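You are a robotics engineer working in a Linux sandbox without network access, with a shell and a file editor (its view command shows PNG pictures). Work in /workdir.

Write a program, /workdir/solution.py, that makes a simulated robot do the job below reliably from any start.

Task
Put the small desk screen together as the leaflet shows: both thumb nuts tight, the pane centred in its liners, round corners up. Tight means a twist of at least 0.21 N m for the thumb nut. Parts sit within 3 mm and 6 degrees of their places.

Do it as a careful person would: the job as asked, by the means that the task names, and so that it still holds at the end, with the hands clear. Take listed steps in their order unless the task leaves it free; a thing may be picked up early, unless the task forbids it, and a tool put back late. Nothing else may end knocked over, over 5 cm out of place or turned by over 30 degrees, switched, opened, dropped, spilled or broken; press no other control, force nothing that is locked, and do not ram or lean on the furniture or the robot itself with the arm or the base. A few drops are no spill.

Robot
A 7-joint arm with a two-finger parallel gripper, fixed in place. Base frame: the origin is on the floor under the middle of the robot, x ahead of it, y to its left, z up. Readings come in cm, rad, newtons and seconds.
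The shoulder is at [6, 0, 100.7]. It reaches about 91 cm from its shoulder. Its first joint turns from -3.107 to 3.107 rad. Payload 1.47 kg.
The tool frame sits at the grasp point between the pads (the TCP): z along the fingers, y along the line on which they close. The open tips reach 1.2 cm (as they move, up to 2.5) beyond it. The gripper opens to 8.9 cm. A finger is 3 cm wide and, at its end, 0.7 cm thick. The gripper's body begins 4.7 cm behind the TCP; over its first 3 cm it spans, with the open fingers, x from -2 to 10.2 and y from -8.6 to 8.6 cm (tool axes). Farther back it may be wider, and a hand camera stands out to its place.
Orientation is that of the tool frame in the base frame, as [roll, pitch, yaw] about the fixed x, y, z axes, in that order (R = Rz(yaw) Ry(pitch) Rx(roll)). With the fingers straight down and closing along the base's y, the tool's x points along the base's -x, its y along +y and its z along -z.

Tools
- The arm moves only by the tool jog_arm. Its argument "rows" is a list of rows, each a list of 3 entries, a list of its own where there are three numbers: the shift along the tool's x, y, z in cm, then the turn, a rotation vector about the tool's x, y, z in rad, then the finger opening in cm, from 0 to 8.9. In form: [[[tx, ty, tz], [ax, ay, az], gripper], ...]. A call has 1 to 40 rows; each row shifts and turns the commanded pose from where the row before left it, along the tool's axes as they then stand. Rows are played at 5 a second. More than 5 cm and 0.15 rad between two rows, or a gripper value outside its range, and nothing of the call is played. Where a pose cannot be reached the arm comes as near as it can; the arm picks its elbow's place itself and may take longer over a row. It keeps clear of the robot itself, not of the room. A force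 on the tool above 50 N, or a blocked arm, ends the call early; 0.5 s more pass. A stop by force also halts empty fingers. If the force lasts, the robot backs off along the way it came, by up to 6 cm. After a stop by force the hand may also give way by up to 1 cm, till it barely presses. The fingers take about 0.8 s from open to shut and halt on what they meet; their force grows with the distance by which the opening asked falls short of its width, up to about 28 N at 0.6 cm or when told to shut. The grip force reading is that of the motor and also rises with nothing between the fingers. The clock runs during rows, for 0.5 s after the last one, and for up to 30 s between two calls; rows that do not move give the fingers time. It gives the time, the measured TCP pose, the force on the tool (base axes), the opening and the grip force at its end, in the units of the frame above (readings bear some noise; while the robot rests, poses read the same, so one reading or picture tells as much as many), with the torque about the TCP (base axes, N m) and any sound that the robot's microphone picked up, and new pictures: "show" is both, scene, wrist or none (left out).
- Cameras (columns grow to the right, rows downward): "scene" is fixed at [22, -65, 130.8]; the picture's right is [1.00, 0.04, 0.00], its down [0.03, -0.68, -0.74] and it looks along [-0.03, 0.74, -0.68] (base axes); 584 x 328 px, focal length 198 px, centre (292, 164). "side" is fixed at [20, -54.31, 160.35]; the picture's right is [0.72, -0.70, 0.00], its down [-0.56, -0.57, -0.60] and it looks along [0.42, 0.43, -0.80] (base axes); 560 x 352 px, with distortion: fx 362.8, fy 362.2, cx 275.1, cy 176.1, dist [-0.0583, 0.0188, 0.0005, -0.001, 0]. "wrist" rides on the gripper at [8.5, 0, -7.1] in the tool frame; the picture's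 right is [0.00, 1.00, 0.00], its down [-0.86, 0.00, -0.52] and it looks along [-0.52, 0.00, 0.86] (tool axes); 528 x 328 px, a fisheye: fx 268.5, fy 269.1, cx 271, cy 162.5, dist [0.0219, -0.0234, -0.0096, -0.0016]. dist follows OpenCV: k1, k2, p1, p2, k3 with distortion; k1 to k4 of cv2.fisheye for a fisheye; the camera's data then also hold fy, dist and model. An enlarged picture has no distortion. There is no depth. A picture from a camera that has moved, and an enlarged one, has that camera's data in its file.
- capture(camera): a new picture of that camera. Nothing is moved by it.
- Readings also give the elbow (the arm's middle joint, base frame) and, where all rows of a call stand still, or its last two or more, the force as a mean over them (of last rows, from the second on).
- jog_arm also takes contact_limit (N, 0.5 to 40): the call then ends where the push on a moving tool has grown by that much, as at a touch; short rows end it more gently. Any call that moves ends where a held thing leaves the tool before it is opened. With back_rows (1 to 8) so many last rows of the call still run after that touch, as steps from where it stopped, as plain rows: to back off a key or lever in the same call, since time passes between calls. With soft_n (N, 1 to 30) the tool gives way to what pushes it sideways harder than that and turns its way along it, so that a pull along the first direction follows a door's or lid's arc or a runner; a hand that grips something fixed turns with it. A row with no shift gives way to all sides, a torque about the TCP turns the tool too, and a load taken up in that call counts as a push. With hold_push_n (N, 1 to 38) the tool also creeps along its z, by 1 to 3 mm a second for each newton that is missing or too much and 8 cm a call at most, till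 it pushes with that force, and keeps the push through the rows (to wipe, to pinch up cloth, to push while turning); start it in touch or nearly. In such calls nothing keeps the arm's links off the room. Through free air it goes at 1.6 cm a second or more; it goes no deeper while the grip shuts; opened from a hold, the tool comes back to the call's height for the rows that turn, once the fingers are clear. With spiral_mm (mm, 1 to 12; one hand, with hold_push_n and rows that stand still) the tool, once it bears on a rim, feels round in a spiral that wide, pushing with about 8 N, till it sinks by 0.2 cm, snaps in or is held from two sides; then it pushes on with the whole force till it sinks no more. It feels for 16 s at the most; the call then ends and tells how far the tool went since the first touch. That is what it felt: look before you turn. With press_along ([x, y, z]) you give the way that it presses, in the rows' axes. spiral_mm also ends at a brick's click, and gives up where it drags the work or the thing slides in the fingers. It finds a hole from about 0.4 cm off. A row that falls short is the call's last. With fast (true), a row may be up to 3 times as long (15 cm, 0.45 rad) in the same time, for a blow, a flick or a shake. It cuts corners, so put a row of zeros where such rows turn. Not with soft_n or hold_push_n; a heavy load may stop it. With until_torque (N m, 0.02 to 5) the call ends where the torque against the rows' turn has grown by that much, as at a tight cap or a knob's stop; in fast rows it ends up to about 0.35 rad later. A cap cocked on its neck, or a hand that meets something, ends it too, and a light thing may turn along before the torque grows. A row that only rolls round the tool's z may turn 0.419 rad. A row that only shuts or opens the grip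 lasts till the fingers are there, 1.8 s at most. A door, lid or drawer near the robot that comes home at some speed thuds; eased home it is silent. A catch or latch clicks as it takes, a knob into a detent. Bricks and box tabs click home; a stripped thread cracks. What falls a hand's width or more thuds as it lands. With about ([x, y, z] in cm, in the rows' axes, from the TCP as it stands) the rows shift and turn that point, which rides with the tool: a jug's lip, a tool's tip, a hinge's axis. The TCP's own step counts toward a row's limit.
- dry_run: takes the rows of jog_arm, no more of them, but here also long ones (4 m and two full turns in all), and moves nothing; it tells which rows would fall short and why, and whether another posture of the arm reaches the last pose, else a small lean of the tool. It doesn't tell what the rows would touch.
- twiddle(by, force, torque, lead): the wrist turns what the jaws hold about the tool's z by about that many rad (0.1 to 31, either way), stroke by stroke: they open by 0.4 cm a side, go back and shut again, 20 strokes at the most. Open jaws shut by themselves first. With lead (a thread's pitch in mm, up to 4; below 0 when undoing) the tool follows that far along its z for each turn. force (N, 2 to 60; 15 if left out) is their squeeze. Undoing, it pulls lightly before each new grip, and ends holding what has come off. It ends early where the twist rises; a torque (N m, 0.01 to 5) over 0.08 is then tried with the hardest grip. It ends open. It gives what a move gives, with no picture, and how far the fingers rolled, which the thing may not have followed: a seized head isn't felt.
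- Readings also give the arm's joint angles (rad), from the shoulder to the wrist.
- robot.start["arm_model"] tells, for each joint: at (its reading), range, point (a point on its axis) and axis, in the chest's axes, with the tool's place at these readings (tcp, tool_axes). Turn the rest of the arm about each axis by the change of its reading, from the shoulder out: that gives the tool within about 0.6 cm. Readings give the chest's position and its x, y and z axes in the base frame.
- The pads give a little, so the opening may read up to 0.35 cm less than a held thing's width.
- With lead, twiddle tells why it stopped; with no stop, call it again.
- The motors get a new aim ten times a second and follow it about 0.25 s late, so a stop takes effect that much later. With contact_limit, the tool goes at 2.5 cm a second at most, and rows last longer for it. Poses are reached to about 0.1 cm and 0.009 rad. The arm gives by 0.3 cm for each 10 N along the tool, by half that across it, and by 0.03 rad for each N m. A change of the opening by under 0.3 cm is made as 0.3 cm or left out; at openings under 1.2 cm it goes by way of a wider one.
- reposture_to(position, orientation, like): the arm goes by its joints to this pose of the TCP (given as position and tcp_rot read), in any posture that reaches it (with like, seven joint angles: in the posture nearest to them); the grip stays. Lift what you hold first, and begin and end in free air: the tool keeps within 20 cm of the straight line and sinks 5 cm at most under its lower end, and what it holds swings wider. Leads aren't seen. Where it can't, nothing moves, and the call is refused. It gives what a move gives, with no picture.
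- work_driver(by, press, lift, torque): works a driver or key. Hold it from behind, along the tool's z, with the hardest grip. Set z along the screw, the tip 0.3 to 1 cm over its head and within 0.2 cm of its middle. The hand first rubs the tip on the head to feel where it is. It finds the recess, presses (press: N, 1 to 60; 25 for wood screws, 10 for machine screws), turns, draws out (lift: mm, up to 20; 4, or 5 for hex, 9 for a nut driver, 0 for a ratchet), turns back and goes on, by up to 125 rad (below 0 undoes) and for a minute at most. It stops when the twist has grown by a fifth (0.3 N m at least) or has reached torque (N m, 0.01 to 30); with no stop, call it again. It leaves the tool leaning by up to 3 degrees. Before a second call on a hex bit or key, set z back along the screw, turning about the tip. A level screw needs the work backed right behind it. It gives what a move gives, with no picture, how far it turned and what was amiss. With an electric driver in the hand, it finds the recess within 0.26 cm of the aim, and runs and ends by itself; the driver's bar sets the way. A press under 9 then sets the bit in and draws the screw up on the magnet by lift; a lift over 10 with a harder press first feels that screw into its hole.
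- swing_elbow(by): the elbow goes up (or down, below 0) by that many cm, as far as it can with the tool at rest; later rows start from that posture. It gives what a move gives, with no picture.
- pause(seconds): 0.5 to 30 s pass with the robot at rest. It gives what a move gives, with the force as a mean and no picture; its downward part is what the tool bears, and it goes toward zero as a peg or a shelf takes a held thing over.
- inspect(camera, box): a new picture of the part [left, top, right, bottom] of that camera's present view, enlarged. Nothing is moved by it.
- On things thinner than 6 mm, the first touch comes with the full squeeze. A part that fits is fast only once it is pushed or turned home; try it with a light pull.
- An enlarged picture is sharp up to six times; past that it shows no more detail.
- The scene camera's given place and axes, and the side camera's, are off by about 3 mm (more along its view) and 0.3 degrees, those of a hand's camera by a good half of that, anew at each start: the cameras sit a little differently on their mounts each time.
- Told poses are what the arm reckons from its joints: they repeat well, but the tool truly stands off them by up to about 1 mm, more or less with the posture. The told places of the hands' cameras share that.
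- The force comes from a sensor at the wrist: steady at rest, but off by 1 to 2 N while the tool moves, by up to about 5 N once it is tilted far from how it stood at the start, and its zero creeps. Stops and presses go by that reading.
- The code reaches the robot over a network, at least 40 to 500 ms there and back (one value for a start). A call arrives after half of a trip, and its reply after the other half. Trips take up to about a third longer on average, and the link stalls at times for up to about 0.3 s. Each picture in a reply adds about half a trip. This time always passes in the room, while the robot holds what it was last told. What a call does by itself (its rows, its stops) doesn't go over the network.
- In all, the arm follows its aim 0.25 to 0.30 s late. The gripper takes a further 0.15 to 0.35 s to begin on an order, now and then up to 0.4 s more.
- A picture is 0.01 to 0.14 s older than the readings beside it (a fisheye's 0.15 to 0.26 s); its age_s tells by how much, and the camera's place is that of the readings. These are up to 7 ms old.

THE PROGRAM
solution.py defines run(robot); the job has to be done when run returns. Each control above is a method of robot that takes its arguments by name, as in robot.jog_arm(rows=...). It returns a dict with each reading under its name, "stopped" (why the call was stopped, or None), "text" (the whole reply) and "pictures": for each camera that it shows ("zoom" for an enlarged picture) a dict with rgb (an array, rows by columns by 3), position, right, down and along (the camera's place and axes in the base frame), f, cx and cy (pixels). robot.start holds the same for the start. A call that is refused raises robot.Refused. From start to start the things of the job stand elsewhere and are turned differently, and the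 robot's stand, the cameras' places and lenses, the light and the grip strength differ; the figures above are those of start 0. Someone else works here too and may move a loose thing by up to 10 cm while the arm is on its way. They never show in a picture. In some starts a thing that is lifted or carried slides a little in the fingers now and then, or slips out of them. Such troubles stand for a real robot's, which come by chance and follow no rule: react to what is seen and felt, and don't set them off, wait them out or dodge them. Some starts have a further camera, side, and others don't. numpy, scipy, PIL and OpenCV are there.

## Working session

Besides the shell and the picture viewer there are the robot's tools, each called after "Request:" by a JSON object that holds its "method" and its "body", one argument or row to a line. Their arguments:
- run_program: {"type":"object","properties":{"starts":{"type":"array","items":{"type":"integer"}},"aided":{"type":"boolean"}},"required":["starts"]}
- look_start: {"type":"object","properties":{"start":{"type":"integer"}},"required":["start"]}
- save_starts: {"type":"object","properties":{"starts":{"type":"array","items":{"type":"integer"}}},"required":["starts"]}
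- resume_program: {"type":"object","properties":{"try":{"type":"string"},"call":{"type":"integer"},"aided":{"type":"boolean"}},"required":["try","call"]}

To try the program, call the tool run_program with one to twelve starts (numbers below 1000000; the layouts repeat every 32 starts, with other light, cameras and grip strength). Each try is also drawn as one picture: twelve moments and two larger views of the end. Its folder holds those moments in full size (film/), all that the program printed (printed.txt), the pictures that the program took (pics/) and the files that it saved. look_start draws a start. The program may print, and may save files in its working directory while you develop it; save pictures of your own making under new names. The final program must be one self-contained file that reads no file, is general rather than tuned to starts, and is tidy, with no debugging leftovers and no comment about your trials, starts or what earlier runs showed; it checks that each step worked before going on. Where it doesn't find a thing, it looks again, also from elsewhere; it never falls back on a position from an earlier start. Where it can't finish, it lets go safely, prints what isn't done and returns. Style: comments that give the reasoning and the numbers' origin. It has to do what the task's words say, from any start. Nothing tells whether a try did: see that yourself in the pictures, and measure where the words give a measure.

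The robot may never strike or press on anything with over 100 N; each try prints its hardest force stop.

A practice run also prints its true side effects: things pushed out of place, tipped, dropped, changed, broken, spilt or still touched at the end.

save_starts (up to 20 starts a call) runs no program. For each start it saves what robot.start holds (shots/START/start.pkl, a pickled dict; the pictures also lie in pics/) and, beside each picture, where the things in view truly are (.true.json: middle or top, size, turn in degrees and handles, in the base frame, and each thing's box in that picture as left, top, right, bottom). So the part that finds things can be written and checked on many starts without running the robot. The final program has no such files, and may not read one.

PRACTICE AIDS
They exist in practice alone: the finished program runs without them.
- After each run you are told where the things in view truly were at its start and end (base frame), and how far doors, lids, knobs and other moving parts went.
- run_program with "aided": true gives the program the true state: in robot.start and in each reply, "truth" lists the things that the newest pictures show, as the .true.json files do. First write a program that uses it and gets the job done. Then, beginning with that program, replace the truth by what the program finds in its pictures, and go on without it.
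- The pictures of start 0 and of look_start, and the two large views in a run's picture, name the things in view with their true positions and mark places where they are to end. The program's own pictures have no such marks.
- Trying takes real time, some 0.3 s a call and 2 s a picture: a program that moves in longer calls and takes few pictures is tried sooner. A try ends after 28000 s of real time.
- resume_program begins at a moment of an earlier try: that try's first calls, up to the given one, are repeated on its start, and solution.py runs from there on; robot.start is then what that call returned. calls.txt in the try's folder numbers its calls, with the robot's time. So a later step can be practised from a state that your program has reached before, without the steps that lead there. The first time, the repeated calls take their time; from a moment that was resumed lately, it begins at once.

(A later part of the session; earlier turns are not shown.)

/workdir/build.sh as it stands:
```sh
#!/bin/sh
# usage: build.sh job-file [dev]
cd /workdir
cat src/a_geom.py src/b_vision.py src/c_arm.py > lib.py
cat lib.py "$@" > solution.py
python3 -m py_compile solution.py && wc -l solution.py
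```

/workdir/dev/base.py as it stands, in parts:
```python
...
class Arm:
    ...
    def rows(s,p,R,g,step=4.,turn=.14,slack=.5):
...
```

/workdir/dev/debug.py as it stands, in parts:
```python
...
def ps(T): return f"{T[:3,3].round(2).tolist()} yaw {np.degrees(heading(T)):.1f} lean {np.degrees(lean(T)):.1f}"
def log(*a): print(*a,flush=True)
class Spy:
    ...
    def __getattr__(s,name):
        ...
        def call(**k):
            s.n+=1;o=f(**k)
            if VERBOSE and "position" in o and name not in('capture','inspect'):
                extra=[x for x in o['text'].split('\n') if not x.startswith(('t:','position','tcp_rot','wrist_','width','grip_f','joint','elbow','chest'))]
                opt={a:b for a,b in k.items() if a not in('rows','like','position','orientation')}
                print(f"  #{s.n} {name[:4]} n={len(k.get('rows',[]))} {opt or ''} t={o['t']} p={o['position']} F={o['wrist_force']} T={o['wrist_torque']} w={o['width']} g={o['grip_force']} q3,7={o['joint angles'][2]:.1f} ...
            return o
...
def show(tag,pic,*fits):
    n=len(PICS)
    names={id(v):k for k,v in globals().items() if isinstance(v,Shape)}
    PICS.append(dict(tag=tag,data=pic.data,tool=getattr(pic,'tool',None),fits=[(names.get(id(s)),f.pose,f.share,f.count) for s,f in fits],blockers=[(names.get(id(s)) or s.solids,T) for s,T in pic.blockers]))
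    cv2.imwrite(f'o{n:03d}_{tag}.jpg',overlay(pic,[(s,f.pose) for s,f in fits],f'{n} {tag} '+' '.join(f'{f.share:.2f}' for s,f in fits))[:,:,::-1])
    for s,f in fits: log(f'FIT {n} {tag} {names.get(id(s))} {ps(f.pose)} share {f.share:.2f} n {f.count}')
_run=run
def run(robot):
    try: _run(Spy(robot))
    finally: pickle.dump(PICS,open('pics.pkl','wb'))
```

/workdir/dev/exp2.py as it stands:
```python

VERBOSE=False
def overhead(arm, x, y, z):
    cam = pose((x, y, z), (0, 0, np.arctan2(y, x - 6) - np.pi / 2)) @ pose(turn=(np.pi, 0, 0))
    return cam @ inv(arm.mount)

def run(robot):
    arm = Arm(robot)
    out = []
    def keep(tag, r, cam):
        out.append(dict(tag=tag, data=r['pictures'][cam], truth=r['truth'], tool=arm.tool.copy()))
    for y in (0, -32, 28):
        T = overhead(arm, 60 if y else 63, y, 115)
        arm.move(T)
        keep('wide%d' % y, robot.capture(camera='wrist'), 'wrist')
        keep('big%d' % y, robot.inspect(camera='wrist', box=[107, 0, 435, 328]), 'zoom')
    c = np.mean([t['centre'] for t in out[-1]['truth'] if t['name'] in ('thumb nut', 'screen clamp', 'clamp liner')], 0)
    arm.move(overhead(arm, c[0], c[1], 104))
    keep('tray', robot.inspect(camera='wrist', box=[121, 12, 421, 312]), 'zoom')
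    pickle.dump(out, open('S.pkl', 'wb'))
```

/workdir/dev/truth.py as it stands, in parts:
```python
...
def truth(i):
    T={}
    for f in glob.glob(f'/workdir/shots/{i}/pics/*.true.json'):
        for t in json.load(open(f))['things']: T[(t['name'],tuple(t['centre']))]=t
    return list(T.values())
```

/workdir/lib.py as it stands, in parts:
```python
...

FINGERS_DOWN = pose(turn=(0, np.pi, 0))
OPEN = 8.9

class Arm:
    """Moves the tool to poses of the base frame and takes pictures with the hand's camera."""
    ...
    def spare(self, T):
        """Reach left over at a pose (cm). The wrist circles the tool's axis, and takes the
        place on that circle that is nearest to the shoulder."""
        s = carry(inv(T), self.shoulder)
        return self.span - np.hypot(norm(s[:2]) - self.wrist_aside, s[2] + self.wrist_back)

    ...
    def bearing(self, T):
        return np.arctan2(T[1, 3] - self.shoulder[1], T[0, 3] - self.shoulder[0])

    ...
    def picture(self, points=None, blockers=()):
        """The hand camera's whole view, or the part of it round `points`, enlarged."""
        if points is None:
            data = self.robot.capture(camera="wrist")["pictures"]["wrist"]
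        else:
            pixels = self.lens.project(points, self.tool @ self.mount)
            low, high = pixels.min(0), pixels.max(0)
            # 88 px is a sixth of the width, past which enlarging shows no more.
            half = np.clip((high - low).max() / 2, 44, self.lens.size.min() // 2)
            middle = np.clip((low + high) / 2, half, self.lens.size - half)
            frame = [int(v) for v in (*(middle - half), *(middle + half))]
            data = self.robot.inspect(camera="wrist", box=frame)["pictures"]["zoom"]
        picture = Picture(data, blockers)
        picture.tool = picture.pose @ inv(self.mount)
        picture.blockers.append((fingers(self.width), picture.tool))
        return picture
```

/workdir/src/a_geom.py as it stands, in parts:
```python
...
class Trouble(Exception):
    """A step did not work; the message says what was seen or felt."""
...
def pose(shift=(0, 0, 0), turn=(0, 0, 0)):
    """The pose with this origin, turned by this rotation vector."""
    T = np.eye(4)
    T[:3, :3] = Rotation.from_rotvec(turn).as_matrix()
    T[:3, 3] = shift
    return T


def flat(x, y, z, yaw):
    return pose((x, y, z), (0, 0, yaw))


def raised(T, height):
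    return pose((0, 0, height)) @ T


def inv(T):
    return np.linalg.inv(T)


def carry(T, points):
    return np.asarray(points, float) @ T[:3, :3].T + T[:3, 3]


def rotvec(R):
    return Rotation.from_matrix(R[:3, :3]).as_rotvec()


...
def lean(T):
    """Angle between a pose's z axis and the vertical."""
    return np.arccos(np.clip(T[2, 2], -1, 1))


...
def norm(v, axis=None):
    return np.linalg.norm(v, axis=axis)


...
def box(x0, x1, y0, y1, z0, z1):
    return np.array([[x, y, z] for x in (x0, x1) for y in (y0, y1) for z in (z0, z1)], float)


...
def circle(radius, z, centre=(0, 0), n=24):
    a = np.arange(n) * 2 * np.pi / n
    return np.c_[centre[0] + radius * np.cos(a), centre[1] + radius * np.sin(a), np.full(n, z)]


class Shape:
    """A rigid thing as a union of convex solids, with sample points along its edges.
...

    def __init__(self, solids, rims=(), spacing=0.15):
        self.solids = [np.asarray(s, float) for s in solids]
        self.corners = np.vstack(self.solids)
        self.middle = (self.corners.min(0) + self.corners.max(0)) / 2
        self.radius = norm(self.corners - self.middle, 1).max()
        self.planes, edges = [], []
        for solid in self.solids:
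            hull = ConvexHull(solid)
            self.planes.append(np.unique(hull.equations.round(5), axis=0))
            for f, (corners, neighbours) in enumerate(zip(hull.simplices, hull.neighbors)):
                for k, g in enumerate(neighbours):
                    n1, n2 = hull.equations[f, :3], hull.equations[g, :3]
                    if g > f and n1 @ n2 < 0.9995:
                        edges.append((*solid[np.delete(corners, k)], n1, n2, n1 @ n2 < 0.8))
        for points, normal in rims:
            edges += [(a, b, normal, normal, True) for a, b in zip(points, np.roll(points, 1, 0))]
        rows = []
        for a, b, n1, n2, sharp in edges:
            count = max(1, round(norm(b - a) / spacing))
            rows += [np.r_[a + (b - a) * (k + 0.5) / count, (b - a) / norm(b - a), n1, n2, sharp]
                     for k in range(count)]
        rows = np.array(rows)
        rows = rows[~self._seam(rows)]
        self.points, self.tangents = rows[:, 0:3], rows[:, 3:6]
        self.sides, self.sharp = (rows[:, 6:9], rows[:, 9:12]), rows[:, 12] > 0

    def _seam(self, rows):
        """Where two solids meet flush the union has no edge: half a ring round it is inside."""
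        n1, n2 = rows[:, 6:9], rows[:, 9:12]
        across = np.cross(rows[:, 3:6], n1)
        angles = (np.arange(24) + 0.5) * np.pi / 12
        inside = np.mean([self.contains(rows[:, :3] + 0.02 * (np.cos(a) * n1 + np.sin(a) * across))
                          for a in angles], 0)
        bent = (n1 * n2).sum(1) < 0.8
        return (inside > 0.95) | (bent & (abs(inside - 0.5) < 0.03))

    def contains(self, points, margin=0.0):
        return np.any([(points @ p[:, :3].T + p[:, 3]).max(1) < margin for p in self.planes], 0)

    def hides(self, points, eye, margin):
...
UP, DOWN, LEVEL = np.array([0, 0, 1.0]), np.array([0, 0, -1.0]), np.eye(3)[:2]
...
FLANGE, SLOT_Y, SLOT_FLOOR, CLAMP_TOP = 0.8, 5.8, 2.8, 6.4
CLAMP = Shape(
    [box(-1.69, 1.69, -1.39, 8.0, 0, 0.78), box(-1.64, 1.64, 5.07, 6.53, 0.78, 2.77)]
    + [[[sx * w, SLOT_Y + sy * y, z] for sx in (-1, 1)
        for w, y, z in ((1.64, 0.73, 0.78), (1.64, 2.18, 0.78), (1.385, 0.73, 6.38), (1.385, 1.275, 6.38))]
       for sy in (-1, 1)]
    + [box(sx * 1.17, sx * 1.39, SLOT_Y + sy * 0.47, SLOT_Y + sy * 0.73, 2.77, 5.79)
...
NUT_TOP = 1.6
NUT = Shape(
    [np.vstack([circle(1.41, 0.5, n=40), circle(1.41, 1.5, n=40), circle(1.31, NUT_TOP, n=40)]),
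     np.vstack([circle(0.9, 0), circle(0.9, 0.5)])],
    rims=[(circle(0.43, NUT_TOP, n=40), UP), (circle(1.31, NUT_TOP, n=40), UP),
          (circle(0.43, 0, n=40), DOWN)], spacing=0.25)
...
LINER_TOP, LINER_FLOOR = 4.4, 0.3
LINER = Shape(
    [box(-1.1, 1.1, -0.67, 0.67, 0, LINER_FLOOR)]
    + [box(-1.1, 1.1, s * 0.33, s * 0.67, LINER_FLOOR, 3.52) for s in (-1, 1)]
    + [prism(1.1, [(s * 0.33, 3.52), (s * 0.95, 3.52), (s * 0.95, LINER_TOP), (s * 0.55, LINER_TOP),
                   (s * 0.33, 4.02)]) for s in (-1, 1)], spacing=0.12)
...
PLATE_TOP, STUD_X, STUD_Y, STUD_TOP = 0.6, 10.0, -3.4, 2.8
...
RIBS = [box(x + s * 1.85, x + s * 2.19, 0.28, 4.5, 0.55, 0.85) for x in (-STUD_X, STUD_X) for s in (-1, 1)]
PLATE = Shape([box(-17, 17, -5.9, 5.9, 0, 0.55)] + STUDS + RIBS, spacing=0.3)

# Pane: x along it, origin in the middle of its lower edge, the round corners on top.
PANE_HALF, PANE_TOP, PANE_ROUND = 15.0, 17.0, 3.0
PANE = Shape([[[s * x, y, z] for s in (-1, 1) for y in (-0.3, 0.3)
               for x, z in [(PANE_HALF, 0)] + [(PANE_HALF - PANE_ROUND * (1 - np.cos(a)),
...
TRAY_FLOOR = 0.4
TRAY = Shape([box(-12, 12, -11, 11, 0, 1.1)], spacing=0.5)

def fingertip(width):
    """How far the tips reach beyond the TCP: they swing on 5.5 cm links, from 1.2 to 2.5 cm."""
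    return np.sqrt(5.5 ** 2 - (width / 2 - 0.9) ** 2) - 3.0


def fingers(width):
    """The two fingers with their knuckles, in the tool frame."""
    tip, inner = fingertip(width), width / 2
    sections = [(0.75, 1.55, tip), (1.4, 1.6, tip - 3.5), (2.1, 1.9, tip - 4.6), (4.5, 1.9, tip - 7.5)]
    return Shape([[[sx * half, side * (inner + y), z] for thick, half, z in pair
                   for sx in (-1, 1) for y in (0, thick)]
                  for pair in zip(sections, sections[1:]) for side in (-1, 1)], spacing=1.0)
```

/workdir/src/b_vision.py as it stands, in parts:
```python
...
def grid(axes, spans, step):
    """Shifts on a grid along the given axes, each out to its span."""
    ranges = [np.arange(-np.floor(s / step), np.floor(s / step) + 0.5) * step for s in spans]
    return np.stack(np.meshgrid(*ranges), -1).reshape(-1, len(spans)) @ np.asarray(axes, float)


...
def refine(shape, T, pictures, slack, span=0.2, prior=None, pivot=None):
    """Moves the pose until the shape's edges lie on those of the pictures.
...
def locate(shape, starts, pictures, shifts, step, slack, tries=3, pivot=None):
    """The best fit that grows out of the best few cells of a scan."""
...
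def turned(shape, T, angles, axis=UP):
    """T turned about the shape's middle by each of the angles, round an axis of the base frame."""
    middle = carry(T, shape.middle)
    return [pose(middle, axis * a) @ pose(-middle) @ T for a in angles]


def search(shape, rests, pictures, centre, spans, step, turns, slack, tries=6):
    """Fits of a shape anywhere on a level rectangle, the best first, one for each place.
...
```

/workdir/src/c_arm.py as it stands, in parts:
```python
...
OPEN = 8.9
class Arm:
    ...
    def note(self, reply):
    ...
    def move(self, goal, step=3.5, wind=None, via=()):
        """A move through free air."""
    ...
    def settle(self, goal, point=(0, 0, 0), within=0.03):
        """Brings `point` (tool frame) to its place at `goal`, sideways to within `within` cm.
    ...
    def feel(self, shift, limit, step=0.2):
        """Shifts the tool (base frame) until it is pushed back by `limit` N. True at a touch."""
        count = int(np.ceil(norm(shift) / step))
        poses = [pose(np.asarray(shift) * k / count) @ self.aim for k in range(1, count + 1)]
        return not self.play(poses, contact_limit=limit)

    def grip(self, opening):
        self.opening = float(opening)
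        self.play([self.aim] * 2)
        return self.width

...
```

```bash
cd /workdir; python3 - <<'E'
s=open('src/a_geom.py').read()
s=s.replace('''    def contains(self, points, margin=0.0):
        return np.any([(points @ p[:, :3].T + p[:, 3]).max(1) < margin for p in self.planes], 0)
''','''    def distance(self, points):
        """How far points lie outside the shape at least; below 0 inside it."""
        return np.min([(points @ p[:, :3].T + p[:, 3]).max(1) for p in self.planes], 0)

    def frame(self, T, margin):
        """The corners of a box round the shape at pose T, `margin` wider on each side."""
        low, high = self.corners.min(0) - (margin, margin, 0), self.corners.max(0) + margin
        return carry(T, box(*np.c_[low, high].ravel()))
''')
s=s.replace('''self.contains(rows[:, :3] + 0.02 * (np.cos(a) * n1 + np.sin(a) * across))
''','''self.distance(rows[:, :3] + 0.02 * (np.cos(a) * n1 + np.sin(a) * across)) < 0
''')
s=s.replace('''def __init__(self, solids, rims=(), spacing=0.15):
        self.solids''','''def __init__(self, name, solids, rims=(), spacing=0.15):
        self.name = name
        self.solids''')
s=s.replace('CLAMP = Shape(\n','CLAMP = Shape(\n    "clamp",\n').replace('NUT = Shape(\n','NUT = Shape(\n    "thumb nut",\n').replace('LINER = Shape(\n','LINER = Shape(\n    "liner",\n')
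s=s.replace('PLATE = Shape([','PLATE = Shape("foot plate", [').replace('TRAY = Shape([','TRAY = Shape("tray", [')
a=s.index('PANE = Shape(');b=s.index('# Tray:')
s=s[:a]+'''PANE_SIDE = [(PANE_HALF, 0)] + [(PANE_HALF - PANE_ROUND * (1 - np.cos(a)), PANE_TOP - PANE_ROUND * (1 - np.sin(a)))
                                for a in np.linspace(0, np.pi / 2, 9)]
PANE = Shape("pane", [[[s * x, y, z] for s in (-1, 1) for y in (-0.3, 0.3) for x, z in PANE_SIDE]], spacing=0.4)

'''+s[b:]
s=s.replace('''# Pane: x along''','''STUD = Shape("stud", [np.vstack([circle(0.4, 0.78), circle(0.4, 2.03), circle(0.3, 2.2)])], spacing=0.08)

# Pane: x along''')
a=s.index('def fingers(width)')
s=s[:a]+'''@functools.lru_cache
def fingers(width):
    """The two fingers with their knuckles, in the tool frame."""
    tip, inner = fingertip(width), width / 2
    sections = [(0.75, 1.55, tip), (1.4, 1.6, tip - 3.5), (2.1, 1.9, tip - 4.6), (4.5, 1.9, tip - 7.5)]
    return Shape("fingers", [[[sx * half, side * (inner + y), z] for thick, half, z in pair
                              for sx in (-1, 1) for y in (0, thick)]
                             for pair in zip(sections, sections[1:]) for side in (-1, 1)], spacing=1.0)


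# The gripper's body with the camera on its +x side, and the forearm's end behind it.
BODY = Shape("hand", [box(-2, 2, -8.6, 8.6, -7.7, -4.7), box(-4.5, 4.5, -6, 6, -25, -7.7),
                      box(0, 10.5, -4.5, 4.5, -12, -4.7)], spacing=1.0)


def grasp(tips, side, width, tilt=0.0):
    """The tool's pose in a part's frame: fingers down with their tips at `tips`, the camera toward
    the bearing `side`. A `tilt` above 0 leans the hand over to the camera's side."""
    return (pose(tips, UP * side) @ pose(turn=(np.pi, 0, 0)) @ pose(turn=(0, -tilt, 0))
            @ pose((0, 0, -fingertip(width))))
'''
s='import functools\n\n'+s
open('src/a_geom.py','w').write(s)
s=open('src/c_arm.py').read()
s=s.replace('FINGERS_DOWN = pose(turn=(0, np.pi, 0))\n','')
s=s.replace('fingers(self.width)','fingers(round(self.width, 1))')
open('src/c_arm.py','w').write(s)
s=open('dev/debug.py').read()
s=s.replace("    names={id(v):k for k,v in globals().items() if isinstance(v,Shape)}\n","").replace("names.get(id(s)) or s.solids","s.name").replace("names.get(id(s))","s.name").replace("tool=getattr(pic,'tool',None)","tool=getattr(pic,'tool',None),width=getattr(pic,'width',None)")
open('dev/debug.py','w').write(s)
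s=open('src/c_arm.py').read()
s=s.replace("        picture.blockers.append(","        picture.width = self.width  # DEV\n        picture.blockers.append(")
open('src/c_arm.py','w').write(s)
E
./build.sh dev/exp2.py dev/debug.py
cat > t.py <<'E'
from lib import *
import pickle
from dev.truth import truth
class R: start=pickle.load(open('shots/0/start.pkl','rb'))
arm=Arm(R)
def P(t):
    T=flat(*t['centre'][:2],t['foot_top_z'][0],np.radians(t['yaw']))
    return T@pose((0,-3.3,0)) if t['name']=='screen clamp' else T
for i in range(32):
    tr=truth(i);g=lambda n:[P(t) for t in tr if t['name']==n]
    plate=g('screen foot plate')[0];seats=[plate@flat(s*10,STUD_Y,.6,0) for s in(-1,1)]
    def ok(T,h): return min(arm.spare(T),arm.spare(raised(T,h)))
    def rng(T,f,h,m=.8,lim=45):
        a=[d for d in range(-lim,lim+1) if ok(T@f(np.radians(d)),h)>m]
        return (a[0],a[-1]) if a else None
    f=lambda t:grasp((0,5.7,1.5),-np.pi/2,3.3,t)
    fn=lambda t:grasp((0,0,.45),0,2.8,t)
    st=[min(d for d in range(0,20) if max(ok(flat(*S[:3,3],arm.bearing(S)+np.pi)@pose((0,0,.8))@fn(np.radians(d)),3) for k in[0])>.8) for S in seats]
    fl=lambda t:grasp((0,0,3.7),0,1.9,t)
    ln=[round(ok(S@pose((0,5.8,2.8))@fl(0),5),1) for S in seats]
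    fp=lambda t:grasp((0,0,13.7),0,.6,t)
    pane=g('frosted pane')[0];goal=plate@pose((0,2.4,3.7))
    print(i,'clamp',[rng(T,f,9) for T in g('screen clamp')],'seat',[rng(T,f,5) for T in seats],'nut',st,'liner',ln,'pane',rng(pane,fp,6,lim=60),[rng(goal@pose(turn=UP*a),fp,6,lim=60) for a in(0,np.pi)])
E
python3 t.py | sed 's/, /,/g'
```

```text
660 solution.py
0 clamp [(2,45),(-2,45)] seat [(-27,45),(9,45)] nut [0,0] liner [np.float64(10.5),np.float64(-2.7)] pane (-60,-18) [(-60,0),(0,60)]
1 clamp [(-2,45),(-8,45)] seat [(-45,13),(-45,14)] nut [0,0] liner [np.float64(6.6),np.float64(7.2)] pane (-60,-16) [(-60,60),(-60,60)]
2 clamp [(0,45),(-8,45)] seat [(-37,45),(-25,45)] nut [0,0] liner [np.float64(17.0),np.float64(10.5)] pane (-60,-2) [(-60,60),(-60,60)]
3 clamp [(-1,45),(-6,45)] seat [(-45,12),(-45,40)] nut [0,0] liner [np.float64(4.2),np.float64(16.4)] pane (-60,-24) [(-20,60),(-60,20)]
4 clamp [(7,45),(1,45)] seat [(-16,45),(-26,45)] nut [0,0] liner [np.float64(7.1),np.float64(12.6)] pane (-60,-25) [(-45,60),(-60,45)]
5 clamp [(-9,45),(-13,45)] seat [(-20,45),(-14,45)] nut [0,0] liner [np.float64(9.9),np.float64(6.3)] pane (-60,0) [(-60,50),(-50,60)]
6 clamp [(-23,45),(-29,45)] seat [(-34,45),(-21,45)] nut [0,0] liner [np.float64(15.9),np.float64(8.8)] pane (-60,11) [(-60,51),(-51,60)]
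7 clamp [(-5,45),(-14,45)] seat [(-45,37),(-45,42)] nut [0,0] liner [np.float64(16.4),np.float64(19.6)] pane (-60,11) [(-60,60),(-60,60)]
8 clamp [(-22,45),(-19,45)] seat [(-17,45),(-30,45)] nut [0,0] liner [np.float64(7.4),np.float64(14.1)] pane (-60,-18) [(-43,60),(-60,43)]
9 clamp [(0,45),(-6,45)] seat [(-5,45),(-5,45)] nut [0,0] liner [np.float64(2.3),np.float64(2.5)] pane (-60,-11) [None,None]
10 clamp [(-4,45),(-11,45)] seat [(-23,45),(-40,45)] nut [0,0] liner [np.float64(9.0),np.float64(17.9)] pane (-60,0) [(-45,60),(-60,45)]
11 clamp [(-9,45),(-15,45)] seat [(-33,45),(-15,45)] nut [0,0] liner [np.float64(14.8),np.float64(6.0)] pane (-60,7) [(-60,29),(-29,60)]
12 clamp [(5,45),(0,45)] seat [(-7,45),(-4,45)] nut [0,0] liner [np.float64(3.6),np.float64(1.9)] pane (-60,-6) [(-60,-20),(20,60)]
13 clamp [(-6,45),(-15,45)] seat [(-45,35),(-45,45)] nut [0,0] liner [np.float64(11.4),np.float64(24.1)] pane (-60,5) [(-46,60),(-60,46)]
14 clamp [(5,45),(-4,45)] seat [(-35,45),(-21,45)] nut [0,0] liner [np.float64(16.1),np.float64(8.9)] pane (-60,12) [(-60,51),(-51,60)]
15 clamp [(11,45),(2,45)] seat [(-45,31),(-45,22)] nut [0,0] liner [np.float64(15.0),np.float64(9.9)] pane (-60,11) [(-60,60),(-60,60)]
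16 clamp [(5,45),(1,45)] seat [(-45,12),(-45,13)] nut [0,0] liner [np.float64(6.0),np.float64(6.5)] pane (-60,-27) [(-60,60),(-60,60)]
17 clamp [(15,45),(7,45)] seat [(-17,45),(-14,45)] nut [0,0] liner [np.float64(8.2),np.float64(6.7)] pane (-60,1) [(-60,60),(-60,60)]
18 clamp [(9,45),(-1,45)] seat [(-24,45),(-26,45)] nut [0,0] liner [np.float64(11.3),np.float64(12.4)] pane (-60,13) [(-60,60),(-60,60)]
19 clamp [(2,45),(-1,45)] seat [(-11,45),(-29,45)] nut [0,0] liner [np.float64(4.6),np.float64(13.1)] pane (-60,-19) [(-23,60),(-60,23)]
20 clamp [(7,45),(2,45)] seat [(-45,8),(-45,12)] nut [3,0] liner [np.float64(4.0),np.float64(6.2)] pane (-60,-34) [(-26,60),(-60,26)]
21 clamp [(11,45),(3,45)] seat [(-19,45),(-14,45)] nut [0,0] liner [np.float64(9.3),np.float64(6.8)] pane (-60,-6) [(-60,60),(-60,60)]
22 clamp [(8,45),(1,45)] seat [(-45,21),(-45,45)] nut [0,0] liner [np.float64(6.5),np.float64(20.3)] pane (-60,-5) [(-27,60),(-60,27)]
23 clamp [(12,45),(2,45)] seat [(-6,45),(-10,45)] nut [0,0] liner [np.float64(2.8),np.float64(4.9)] pane (-60,-10) [(-5,60),(-60,5)]
24 clamp [(-6,45),(-17,45)] seat [(-42,45),(-43,45)] nut [0,0] liner [np.float64(19.1),np.float64(19.5)] pane (-60,17) [(-60,60),(-60,60)]
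25 clamp [(10,45),(4,45)] seat [(-45,24),(-45,42)] nut [0,0] liner [np.float64(9.5),np.float64(18.7)] pane (-60,6) [(-47,60),(-60,47)]
26 clamp [(-23,45),(-29,45)] seat [(-45,38),(-45,45)] nut [0,0] liner [np.float64(16.8),np.float64(20.7)] pane (-60,-10) [(-60,60),(-60,60)]
27 clamp [(-3,45),(-10,45)] seat [(-20,45),(-15,45)] nut [0,0] liner [np.float64(9.5),np.float64(7.3)] pane (-60,1) [(-60,60),(-60,60)]
28 clamp [(3,45),(-6,45)] seat [(-45,8),(-45,17)] nut [3,0] liner [np.float64(4.0),np.float64(8.3)] pane (-60,3) [(-22,60),(-60,22)]
29 clamp [(2,45),(-4,45)] seat [(-27,45),(-44,45)] nut [0,0] liner [np.float64(10.9),np.float64(19.3)] pane (-60,8) [(-60,60),(-60,60)]
30 clamp [(0,45),(-9,45)] seat [(-45,45),(-27,45)] nut [0,0] liner [np.float64(21.6),np.float64(9.2)] pane (-60,7) [(-60,38),(-38,60)]
31 clamp [(-4,45),(-13,45)] seat [(-31,45),(-18,45)] nut [0,0] liner [np.float64(14.5),np.float64(7.5)] pane (-60,4) [(-60,42),(-42,60)]
```

```bash
cd /workdir; cat > src/d_scene.py <<'E'


# ------------------------------------------------------------------ finding things

DESK = 75.0
RESTING = (2, 2, 0.25, 0.004, 0.004, 0.3)
SURE = 0.72


class Scene:
    """What is known of the desk: the big things, the loose parts and the parts that are mounted."""

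    def __init__(self, arm):
        self.arm = arm
        self.plate = self.tray = self.pane = None
        self.loose = []
        self.mounted = []

    def things(self, but=None):
        things = self.loose + [(shape, self.plate @ T) for shape, T in self.mounted]
        if self.pane is not None:
            things.append((PANE, self.pane))
        return [(shape, T) for shape, T in things if T is not but]

    def room(self, tool, opening, but=None):
        """Distance from the hand at this pose to the nearest known thing."""
        points = [carry(inv(tool) @ T, shape.points[::3]) for shape, T in self.things(but)
                  if norm(carry(T, shape.middle) - tool[:3, 3]) < shape.radius + 18]
        if not points:
            return 9.0
        return min(part.distance(np.vstack(points)).min() for part in (fingers(round(opening, 1)), BODY))

    def travel(self, goal, level):
        """Goes to `goal` up, across and down, with the TCP no lower than `level` on the way across."""
        arm = self.arm
        via = []
        for T in (arm.aim, goal):
            high = raised(T, max(0, level - T[2, 3]))
            inward = pose(turn=UP * arm.bearing(T))[:3, 0] * -0.5
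            while arm.spare(high) < 1.0:
                high = pose(inward) @ high
            if high[2, 3] > T[2, 3] + 0.1:
                via.append(high)
        arm.move(goal, via=via)

    def view(self, target, height, back=0.0, aside=0.0):
        """Puts the camera `height` above `target`, looking at it; `back` is toward the robot."""
        arm = self.arm
        around = pose(turn=UP * arm.bearing(pose(target)))
        while True:
            eye = target + carry(around, (-back, aside, height))
            along = (target - eye) / norm(target - eye)
            right = np.cross(along, around[:3, 0])
            right /= norm(right)
            camera = pose(eye)
            camera[:3, :3] = np.c_[right, np.cross(along, right), along]
            if arm.spare(camera @ inv(arm.mount)) > 1.0:
                break
            back += 1.0
        arm.opening = OPEN
        self.travel(camera @ inv(arm.mount), DESK + 23)

    def find_big(self, shape, height, turns, views):
        for x, y, back, aside in views:
            target = np.array([x, y, DESK + height])
            self.view(target, 40, back, aside)
            picture = self.arm.picture()
            fits = search(shape, [np.eye(4)], [picture], target, (22, 40), 1.5, turns, RESTING, 3)
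            show(shape.name, picture, (shape, fits[0]))  # DEV
            if fits[0].share > SURE:
                return fits[0].pose
        raise Trouble("the %s was not found" % shape.name)

    def find_parts(self):
        centre = carry(self.tray, (0, 0, TRAY_FLOOR))
        self.view(centre - (1, 0, 0), 29)
        picture = self.arm.picture(TRAY.frame(self.tray, 1))
        self.loose = []
        for shape, step, turns in ((CLAMP, 0.6, 2 * np.pi), (NUT, 0.3, 0), (LINER, 0.3, np.pi)):
            rest = pose(-shape.middle * (1, 1, 0))
            fits = search(shape, [rest], [picture], centre, (12, 12), step, turns, RESTING)
            show(shape.name, picture, *[(shape, f) for f in fits[:2]])  # DEV
            self.loose += [(shape, fit.pose) for fit in fits[:2] if fit.share > SURE]
E
cat > dev/exp3.py <<'E'

HELD = np.array([0.4, 0.25, 0.4, 0.008, 0.15, 0.008])
SEATS = [flat(s * STUD_X, STUD_Y, PLATE_TOP, 0) for s in (-1, 1)]

class Job:
    def __init__(self, robot):
        self.robot = robot
        self.arm = Arm(robot)
        self.scene = Scene(self.arm)

    def in_hand(self, tag):
        arm, shape = self.arm, self.shape
        T = arm.tool @ inv(self.hold)
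        picture = arm.picture(shape.frame(T, 0.7))
        axes = abs(self.hold[:3, :3])
        slack = np.r_[axes @ HELD[:3], axes @ HELD[3:]]
        fit = locate(shape, [T], [picture], grid(arm.tool[:3, :3].T, (.6, .2, .6), 0.15), 0.15, slack)
        show(tag, picture, (shape, fit))
        new = inv(fit.pose) @ picture.tool
        d = inv(self.hold) @ new
        log('   in hand change', d[:3, 3], np.degrees(rotvec(d)))
        self.hold = new

    def pick(self, shape, grasps, width, opening, clear, ok):
        arm, scene = self.arm, self.scene
        T = [T for s, T in scene.loose if s is shape][0]
        for look in range(5):
            best = None
            for cost, G in grasps:
                if min(arm.spare(T @ G), arm.spare(raised(T @ G, clear + 2))) < .8 or not ok(G): continue
                cost += 2 * max(0, .6 - scene.room(T @ G, opening, T)) + .02 * norm(rotvec(inv(arm.aim) @ T @ G))
                if best is None or cost < best[0]: best = cost, G
            G = best[1]
            log('room', scene.room(T @ G, opening, T), 'lean', 180 - np.degrees(lean(G)))
            arm.opening = opening
            scene.travel(raised(T @ G, clear), DESK + 13)
            picture = arm.picture(shape.frame(T, 1.5))
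            fit = locate(shape, turned(shape, T, (0,) if shape is NUT else (-.1, 0, .1)), [picture], grid(LEVEL, (1, 1), .2), .2, (1, 1, .15, .004, .004, .001 if shape is NUT else .2))
            show(shape.name, picture, (shape, fit))
            if fit.share > .65: break
            scene.find_parts()
            T = [T for s, T in scene.loose if s is shape][0]
        scene.loose = [(s, U) for s, U in scene.loose if U is not T]
        T = fit.pose
        arm.move(raised(T @ G, clear))
        if arm.feel((0, 0, -clear), 8, 0.5): raise Trouble('touch on way down')
        arm.grip(0)
        self.shape, self.hold = shape, inv(T) @ arm.tool
        self.in_hand('down')
        scene.travel(raised(arm.aim, 1), arm.aim[2, 3] + 1)
        self.in_hand('up')

    def two_views(self, shape, T, points, hover, tag, slack, aside, pivot=None):
        arm = self.arm
        pics = []
        for s in (1, -1):
            if s == 1:
                self.scene.travel(hover @ pose((0, s * aside, 0)), DESK + 9 + self.hold[2, 3])
                self.in_hand('hover')
            else: arm.move(hover @ pose((0, s * aside, 0)))
            pics.append(arm.picture(points, [(self.shape, arm.tool @ inv(self.hold))]))
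        fit = locate(shape, [T], pics, grid(LEVEL, (.6, .6), 0.15), 0.15, slack, pivot=pivot)
        for p in pics:
            show(tag, p, (shape, fit))
            one = refine(shape, fit.pose, [p], slack, .1, pivot=pivot)
            log('   single view differs', (inv(fit.pose) @ one.pose)[:3, 3], round(one.share, 2))
        log('   vs expected', ps(inv(T) @ fit.pose))
        return fit

    def clamp(self, seat):
        arm, scene = self.arm, self.scene
        grasps = [(abs(t), grasp((0, 5.7, 1.5), -np.pi / 2, 3.3, t)) for t in np.arange(-.2, .5, .02)]
        self.pick(CLAMP, grasps, 3.3, 4.6, 6, lambda G: arm.spare(raised(scene.plate @ seat @ G, 4)) > .8)
        hover = raised(scene.plate @ seat @ self.hold, 3.5)
        fit = self.two_views(PLATE, scene.plate, carry(scene.plate @ seat, box(-4, 4, -3, 9, 0, 3)), hover, 'plate', (1, 1, .3, .004, .004, .1), 3.5, pivot=seat[:3, 3] + (0, 0, 2))
        scene.plate = fit.pose
        goal = scene.plate @ seat @ self.hold
        arm.move(hover)
        arm.settle(raised(goal, 2.7), inv(self.hold)[:3, 3])
        touch = arm.feel((0, 0, -3.3), 4)
        log('TOUCH', touch, 'left', arm.tool[2, 3] - goal[2, 3])
        arm.grip(4.6)
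        arm.move(raised(arm.aim, 6.5))
        picture = arm.picture(CLAMP.frame(scene.plate @ seat, 1))
        fit = refine(CLAMP, scene.plate @ seat, [picture], RESTING, .3)
        show('placed', picture, (CLAMP, fit))
        log('placed vs seat', ps(inv(scene.plate @ seat) @ fit.pose))
        scene.mounted.append((CLAMP, seat))

    def nut(self, seat):
        arm, scene = self.arm, self.scene
        grasps = [(0, grasp((0, 0, .45), a, 2.8)) for a in np.arange(12) * np.pi / 6]
        self.pick(NUT, grasps, 2.8, 4.0, 3.5, lambda G: True)
        C = scene.plate @ seat
        self.hold = pose(turn=UP * (-np.pi / 2 - np.arctan2(self.hold[1, 0], self.hold[0, 0]))) @ self.hold
        hover = raised(C @ self.hold, 3.4)
        fit = self.two_views(STUD, C, carry(C, box(-2, 2, -2, 2, 0, 2.5)), hover @ pose((1, 0, 0)), 'stud', (1, 1, .3, .004, .004, .001), 2)
        goal = raised(fit.pose, 2.2) @ self.hold
        arm.move(hover)
        arm.settle(raised(goal, .5), inv(self.hold)[:3, 3])
        touch = arm.feel((0, 0, -2.2), 3, .1)
        log('TOUCH', touch, 'left', arm.tool[2, 3] - goal[2, 3])
        self.in_hand('set')
        for by in (1.0, 3.0, 31, 31, 31):
            r = arm.note(self.robot.twiddle(by=by, lead=1.25, torque=0.3))
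            arm.aim = arm.tool.copy()
            log('   below top', goal[2, 3] - arm.tool[2, 3], r['tcp_rot'])
            picture = arm.picture(carry(C, box(-2.5, 2.5, -2.5, 2.5, 0, 3.5)))
            f = locate(NUT, [raised(C, h) for h in np.arange(.8, 2.4, .15)], [picture], grid(LEVEL, (.2, .2), .1), .1, (.1, .1, 1, .02, .02, .001))
            show('twiddled', picture, (NUT, f))
            if by > 5 and arm.tool[2,3] < goal[2,3] - 1.2: break
        arm.opening = arm.width
        arm.move(raised(arm.aim, 8))

    def liner(self, seat):
        arm, scene = self.arm, self.scene
        grasps = [(0, grasp((0, 0, 3.7), a, 1.9)) for a in (0, np.pi)]
        self.pick(LINER, grasps, 1.9, 3.0, 3.5, lambda G: True)
        C = scene.plate @ seat
        home = C @ pose((0, SLOT_Y, SLOT_FLOOR))
        if (home @ self.hold)[:3, 0] @ (scene.plate[:3, 3] - home[:3, 3]) < 0:
            self.hold = pose(turn=UP * np.pi) @ self.hold
        hover = raised(home @ self.hold, 4.6)
        fit = self.two_views(CLAMP, C, carry(C, box(-2, 2, 3, 8.5, 2, 7)), hover, 'tower', (1, 1, .3, .004, .004, .05), 2.5, pivot=(0, SLOT_Y, 6))
        goal = fit.pose @ pose((0, SLOT_Y, SLOT_FLOOR)) @ self.hold
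        arm.move(hover)
        arm.settle(raised(goal, 4.0), inv(self.hold)[:3, 3])
        show('over', arm.picture(carry(C, box(-2, 2, 3, 8.5, 4, 9))))
        touch = arm.feel((0, 0, -4.1), 4, .15)
        log('TOUCH', touch, 'left', arm.tool[2, 3] - goal[2, 3])
        if arm.tool[2, 3] - goal[2, 3] > .3:
            r = arm.note(self.robot.jog_arm(rows=[[[0, 0, 0], [0, 0, 0], 0]] * 10, hold_push_n=10, spiral_mm=3))
            arm.aim = arm.tool.copy()
            log('SPIRAL left', arm.tool[:3, 3] - goal[:3, 3])
        self.in_hand('set')
        arm.grip(3.0)
        arm.move(raised(arm.aim, 3))
        home = fit.pose @ pose((0, SLOT_Y, SLOT_FLOOR))
        picture = arm.picture(LINER.frame(home, 1.5), [(CLAMP, fit.pose)])
        f = locate(LINER, [raised(home, h) for h in np.arange(0, 3, .15)], [picture], grid(LEVEL, (.1, .1), .1), .1, (.1, .1, 1, .02, .02, .02))
        show('liner_in', picture, (LINER, f))
        log('liner vs home', ps(inv(home) @ f.pose))

def run(robot):
    job = Job(robot)
    scene = job.scene
    scene.plate = scene.find_big(PLATE, 0, 2 * np.pi, [(63, -8, 0, 0)])
    scene.tray = scene.find_big(TRAY, 0, np.pi, [(62, 20, 0, 0)])
    scene.find_parts()
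    for seat in SEATS: job.clamp(seat)
    for seat in SEATS: job.nut(seat)
    for seat in SEATS: job.liner(seat)
    scene.pane = scene.find_big(PANE, 1.2, np.pi, [(61, -42, -10, 28)])
E
sed -i 's#src/c_arm.py >#src/c_arm.py src/d_scene.py >#' build.sh; ./build.sh dev/exp3.py dev/debug.py
python3 - <<'E'
s=open('/workdir/dev/debug.py').read()
s=s.replace('''                print(f"  #{s.n}''','''                if name!='jog_arm' or opt or extra and 'mean force' not in extra[0] or VERBOSE>1: print(f"  #{s.n}''')
s=s.replace("def log(*a): print(*a,flush=True)","def log(*a): print(*[round(float(x),2) if isinstance(x,float) else x for x in a],flush=True)")
s=s.replace("    finally: pickle.dump","    except Exception:\n        import traceback;traceback.print_exc(file=sys.stdout)\n    finally: pickle.dump")
# all output goes to log.txt, so that the reply stays short
s=s.replace("def run(robot):\n","def run(robot):\n    sys.stdout=open('log.txt','w')\n")
open('/workdir/dev/debug.py','w').write(s)
E
./build.sh dev/exp3.py dev/debug.py
```

```text
876 solution.py
879 solution.py
```

Request:
{"method": "run_program", "body": {
  "starts": [2],
  "aided": true
}}

```text
start 2: the program ran to its end; ended at 342 s after 187 calls; force stops 0; side effects: screen clamp0 on the floor; screen liner0 on the floor; screen nut0 on the floor; screen clamp0 was dropped, not set down; screen nut0 was dropped, not set down; picture: runs/009_start2/film.png
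truly, at the start (base frame, cm): screen foot plate middle [58.7, -11.1, 76.5], turned -81.0 degrees; screen clamp middle [66.1, 31.5, 78.6], turned -83.0 degrees; clamp liner middle [56.0, 33.6, 77.6], turned -77.0 degrees; screen clamp middle [66.2, 22.5, 78.6], turned -94.0 degrees; clamp liner middle [56.1, 28.6, 77.6], turned -109.0 degrees; frosted pane middle [61.2, -40.3, 84.7], turned -1.0 degrees; thumb nut middle [56.2, 23.1, 76.2], turned -89.0 degrees; thumb nut middle [56.3, 17.9, 76.2], turned -89.0 degrees; parts tray middle [62.7, 25.7, 75.5], turned -89.0 degrees
truly, at the end (base frame, cm): screen foot plate middle [58.7, -11.1, 76.5], turned -81.0 degrees; screen clamp middle [38.1, 32.1, 3.2], turned 43.0 degrees; clamp liner middle [68.2, -12.1, 0.8], turned 24.0 degrees; screen clamp middle [46.4, 28.8, 78.2], turned 178.0 degrees; clamp liner middle [54.5, 21.6, 76.5], turned -41.0 degrees; frosted pane middle [61.2, -40.3, 84.7], turned -1.0 degrees; thumb nut middle [24.1, 32.0, 0.8], turned -112.0 degrees; thumb nut middle [43.3, 31.3, 75.8], turned 90.0 degrees; spray head middle [96.6, -38.6, 88.4], turned -71.0 degrees; spray trigger middle [97.6, -41.5, 96.0], turned to -0.0 degrees (shut 0.0, open 19.0); spray nozzle middle [98.3, -43.7, 99.5], turned to 0.0 degrees (shut 0.0, open 90.0); leaflet middle [87.0, -4.5, 88.3], turned -90.0 degrees; spray bottle middle [96.4, -38.1, 85.0], turned -71.0 degrees; pane stand middle [61.2, -40.3, 77.2], turned -91.0 degrees
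truly, parts that move: spray trigger turns from 0 (shut) to 19 (open) degrees: -0 at the start, -0 to -0 on the way, -0 at the end; spray nozzle turns from 0 (shut) to 90 (open) degrees: 0 at the start, 0 to 0 on the way, 0 at the end
```

```bash
cd /workdir; cut -c1-220 runs/009_start2/log.txt | head -60
```

```text
FIT 0 foot plate foot plate [34.91, 28.69, 74.94] yaw -179.0 lean 0.1 share 1.00 n 89
FIT 1 tray tray [63.0, 25.83, 74.56] yaw 91.1 lean 0.0 share 0.96 n 181
FIT 2 clamp clamp [63.19, 22.75, 75.32] yaw -94.1 lean 0.1 share 0.88 n 688
FIT 2 clamp clamp [63.03, 31.17, 75.33] yaw -83.0 lean 0.1 share 0.85 n 764
FIT 3 thumb nut thumb nut [56.5, 17.88, 75.21] yaw 3.5 lean 0.0 share 0.91 n 186
FIT 3 thumb nut thumb nut [56.37, 23.1, 75.12] yaw -0.0 lean 0.0 share 0.91 n 177
FIT 4 liner liner [56.21, 28.68, 75.02] yaw 71.0 lean 0.0 share 0.82 n 165
FIT 4 liner liner [56.15, 33.75, 75.05] yaw 103.6 lean 0.1 share 0.81 n 376
room 2.24 lean 0.0
FIT 5 clamp clamp [62.82, 22.78, 75.36] yaw -94.1 lean 0.1 share 0.95 n 440
  #12 jog_ n=12 {'contact_limit': 8} t=32.7 p=[68.57, 22.46, 79.39] F=[0.0, 0.2, 0.5] T=[-0.04, 0.0, 0.01] w=4.6 g=0.0 q3,7=-0.1,-2.8 
FIT 6 down clamp [62.84, 22.75, 75.29] yaw -93.9 lean 0.3 share 0.84 n 345
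   in hand change [-0.01  0.01  0.02] [-0.03  0.28  0.2 ]
FIT 7 up clamp [62.77, 22.77, 76.28] yaw -93.9 lean 0.3 share 0.82 n 346
   in hand change [-0. -0.  0.] [-0.01 -0.06  0.  ]
FIT 8 hover clamp [48.46, 32.31, 79.08] yaw -178.9 lean 0.4 share 0.86 n 349
   in hand change [ 0.04  0.01 -0.  ] [-0.34 -0.32  0.09]
FIT 9 plate foot plate [35.4, 29.07, 74.81] yaw -179.9 lean 0.2 share 0.26 n 398
   single view differs [-0.01 -0.02 -0.09] 0.2
FIT 10 plate foot plate [35.4, 29.07, 74.81] yaw -179.9 lean 0.2 share 0.26 n 398
   single view differs [-0.02  0.01 -0.02] 0.37
   vs expected [-0.49, -0.37, -0.13] yaw -0.8 lean 0.2
  #32 jog_ n=17 {'contact_limit': 4} t=59.9 p=[45.49, 26.71, 78.97] F=[0.1, 0.3, -1.3] T=[-0.06, 0.02, 0.0] w=3.29 g=27.9 q3,7=-0.2,-1.1 ["stopped in row 17: the force on the tool changed by as much as was asked; the com
TOUCH True left -0.42
FIT 11 placed clamp [45.63, 32.45, 74.89] yaw 179.8 lean 0.3 share 0.91 n 446
placed vs seat [-0.24, 0.05, -0.49] yaw -0.3 lean 0.1
room 4.53 lean 0.0
FIT 12 clamp clamp [62.68, 31.13, 75.34] yaw -83.0 lean 0.0 share 0.89 n 442
  #41 jog_ n=12 {'contact_limit': 8} t=74.2 p=[68.34, 31.83, 79.18] F=[0.2, 0.3, 0.1] T=[-0.04, 0.05, 0.01] w=4.56 g=0.1 q3,7=0.0,-2.8 
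FIT 13 down clamp [62.68, 31.06, 75.29] yaw -83.1 lean 1.4 share 0.91 n 337
   in hand change [-0.1   0.08  0.14] [ 0.22  1.33 -0.02]
FIT 14 up clamp [62.68, 31.03, 76.23] yaw -83.1 lean 1.7 share 0.88 n 342
   in hand change [-0.01  0.01  0.02] [0.06 0.28 0.  ]
FIT 15 hover clamp [28.95, 32.49, 78.96] yaw -179.6 lean 1.9 share 0.91 n 336
   in hand change [ 0.09 -0.02 -0.11] [-0.14 -1.96  0.19]
FIT 16 plate foot plate [34.82, 29.46, 74.82] yaw -179.2 lean 0.2 share 0.05 n 403
   single view differs [ 0.05  0.02 -0.05] 0.08
FIT 17 plate foot plate [34.82, 29.46, 74.82] yaw -179.2 lean 0.2 share 0.05 n 403
   single view differs [-0.02 -0.13  0.13] 0.07
   vs expected [0.58, -0.4, 0.0] yaw 0.6 lean 0.0
  #61 jog_ n=17 {'contact_limit': 4} t=101.8 p=[24.88, 27.07, 78.78] F=[0.5, 0.2, -1.9] T=[-0.04, 0.08, 0.0] w=3.29 g=27.9 q3,7=0.1,-0.6 
TOUCH False left -0.56
FIT 18 placed clamp [24.81, 32.78, 75.28] yaw -179.6 lean 0.2 share 0.07 n 439
placed vs seat [-0.03, -0.04, -0.15] yaw -0.4 lean 0.0
room 2.26 lean 0.0
FIT 19 thumb nut thumb nut [56.37, 18.0, 75.31] yaw 3.5 lean 0.2 share 0.89 n 186
  #70 jog_ n=7 {'contact_limit': 8} t=114.6 p=[56.33, 17.96, 78.27] F=[0.2, 0.3, 0.1] T=[-0.03, 0.02, 0.0] w=3.95 g=0.1 q3,7=-0.2,-1.4 
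FIT 20 down thumb nut [56.4, 18.01, 75.34] yaw 3.5 lean 0.9 share 0.99 n 135
   in hand change [-0.04  0.14  0.05] [ 0.8  -0.3   0.09]
FIT 21 up thumb nut [56.36, 17.99, 76.3] yaw 3.6 lean 0.8 share 1.00 n 138
   in hand change [-0.01 -0.    0.01] [-0.04  0.16  0.05]
FIT 22 hover thumb nut [46.85, 33.96, 78.74] yaw -179.2 lean 0.3 share 0.88 n 133
   in hand change [ 0.01 -0.   -0.01] [-0.02 -0.28  0.03]
FIT 23 stud stud [44.17, 32.4, 75.39] yaw -179.2 lean 0.2 share 0.00 n 0
   single view differs [0. 0. 0.] 0.0
FIT 24 stud stud [44.17, 32.4, 75.39] yaw -179.2 lean 0.2 share 0.00 n 0
   single view differs [0. 0. 0.] 0.0
   vs expected [0.61, 0.59, -0.0] yaw -0.0 lean 0.0
  #90 jog_ n=22 {'contact_limit': 3} t=140.4 p=[44.27, 32.3, 78.8] F=[0.3, 0.5, -0.3] T=[-0.07, 0.05, -0.01] w=2.79 g=28.0 q3,7=-0.1,-0.9 
TOUCH False left -1.71
```

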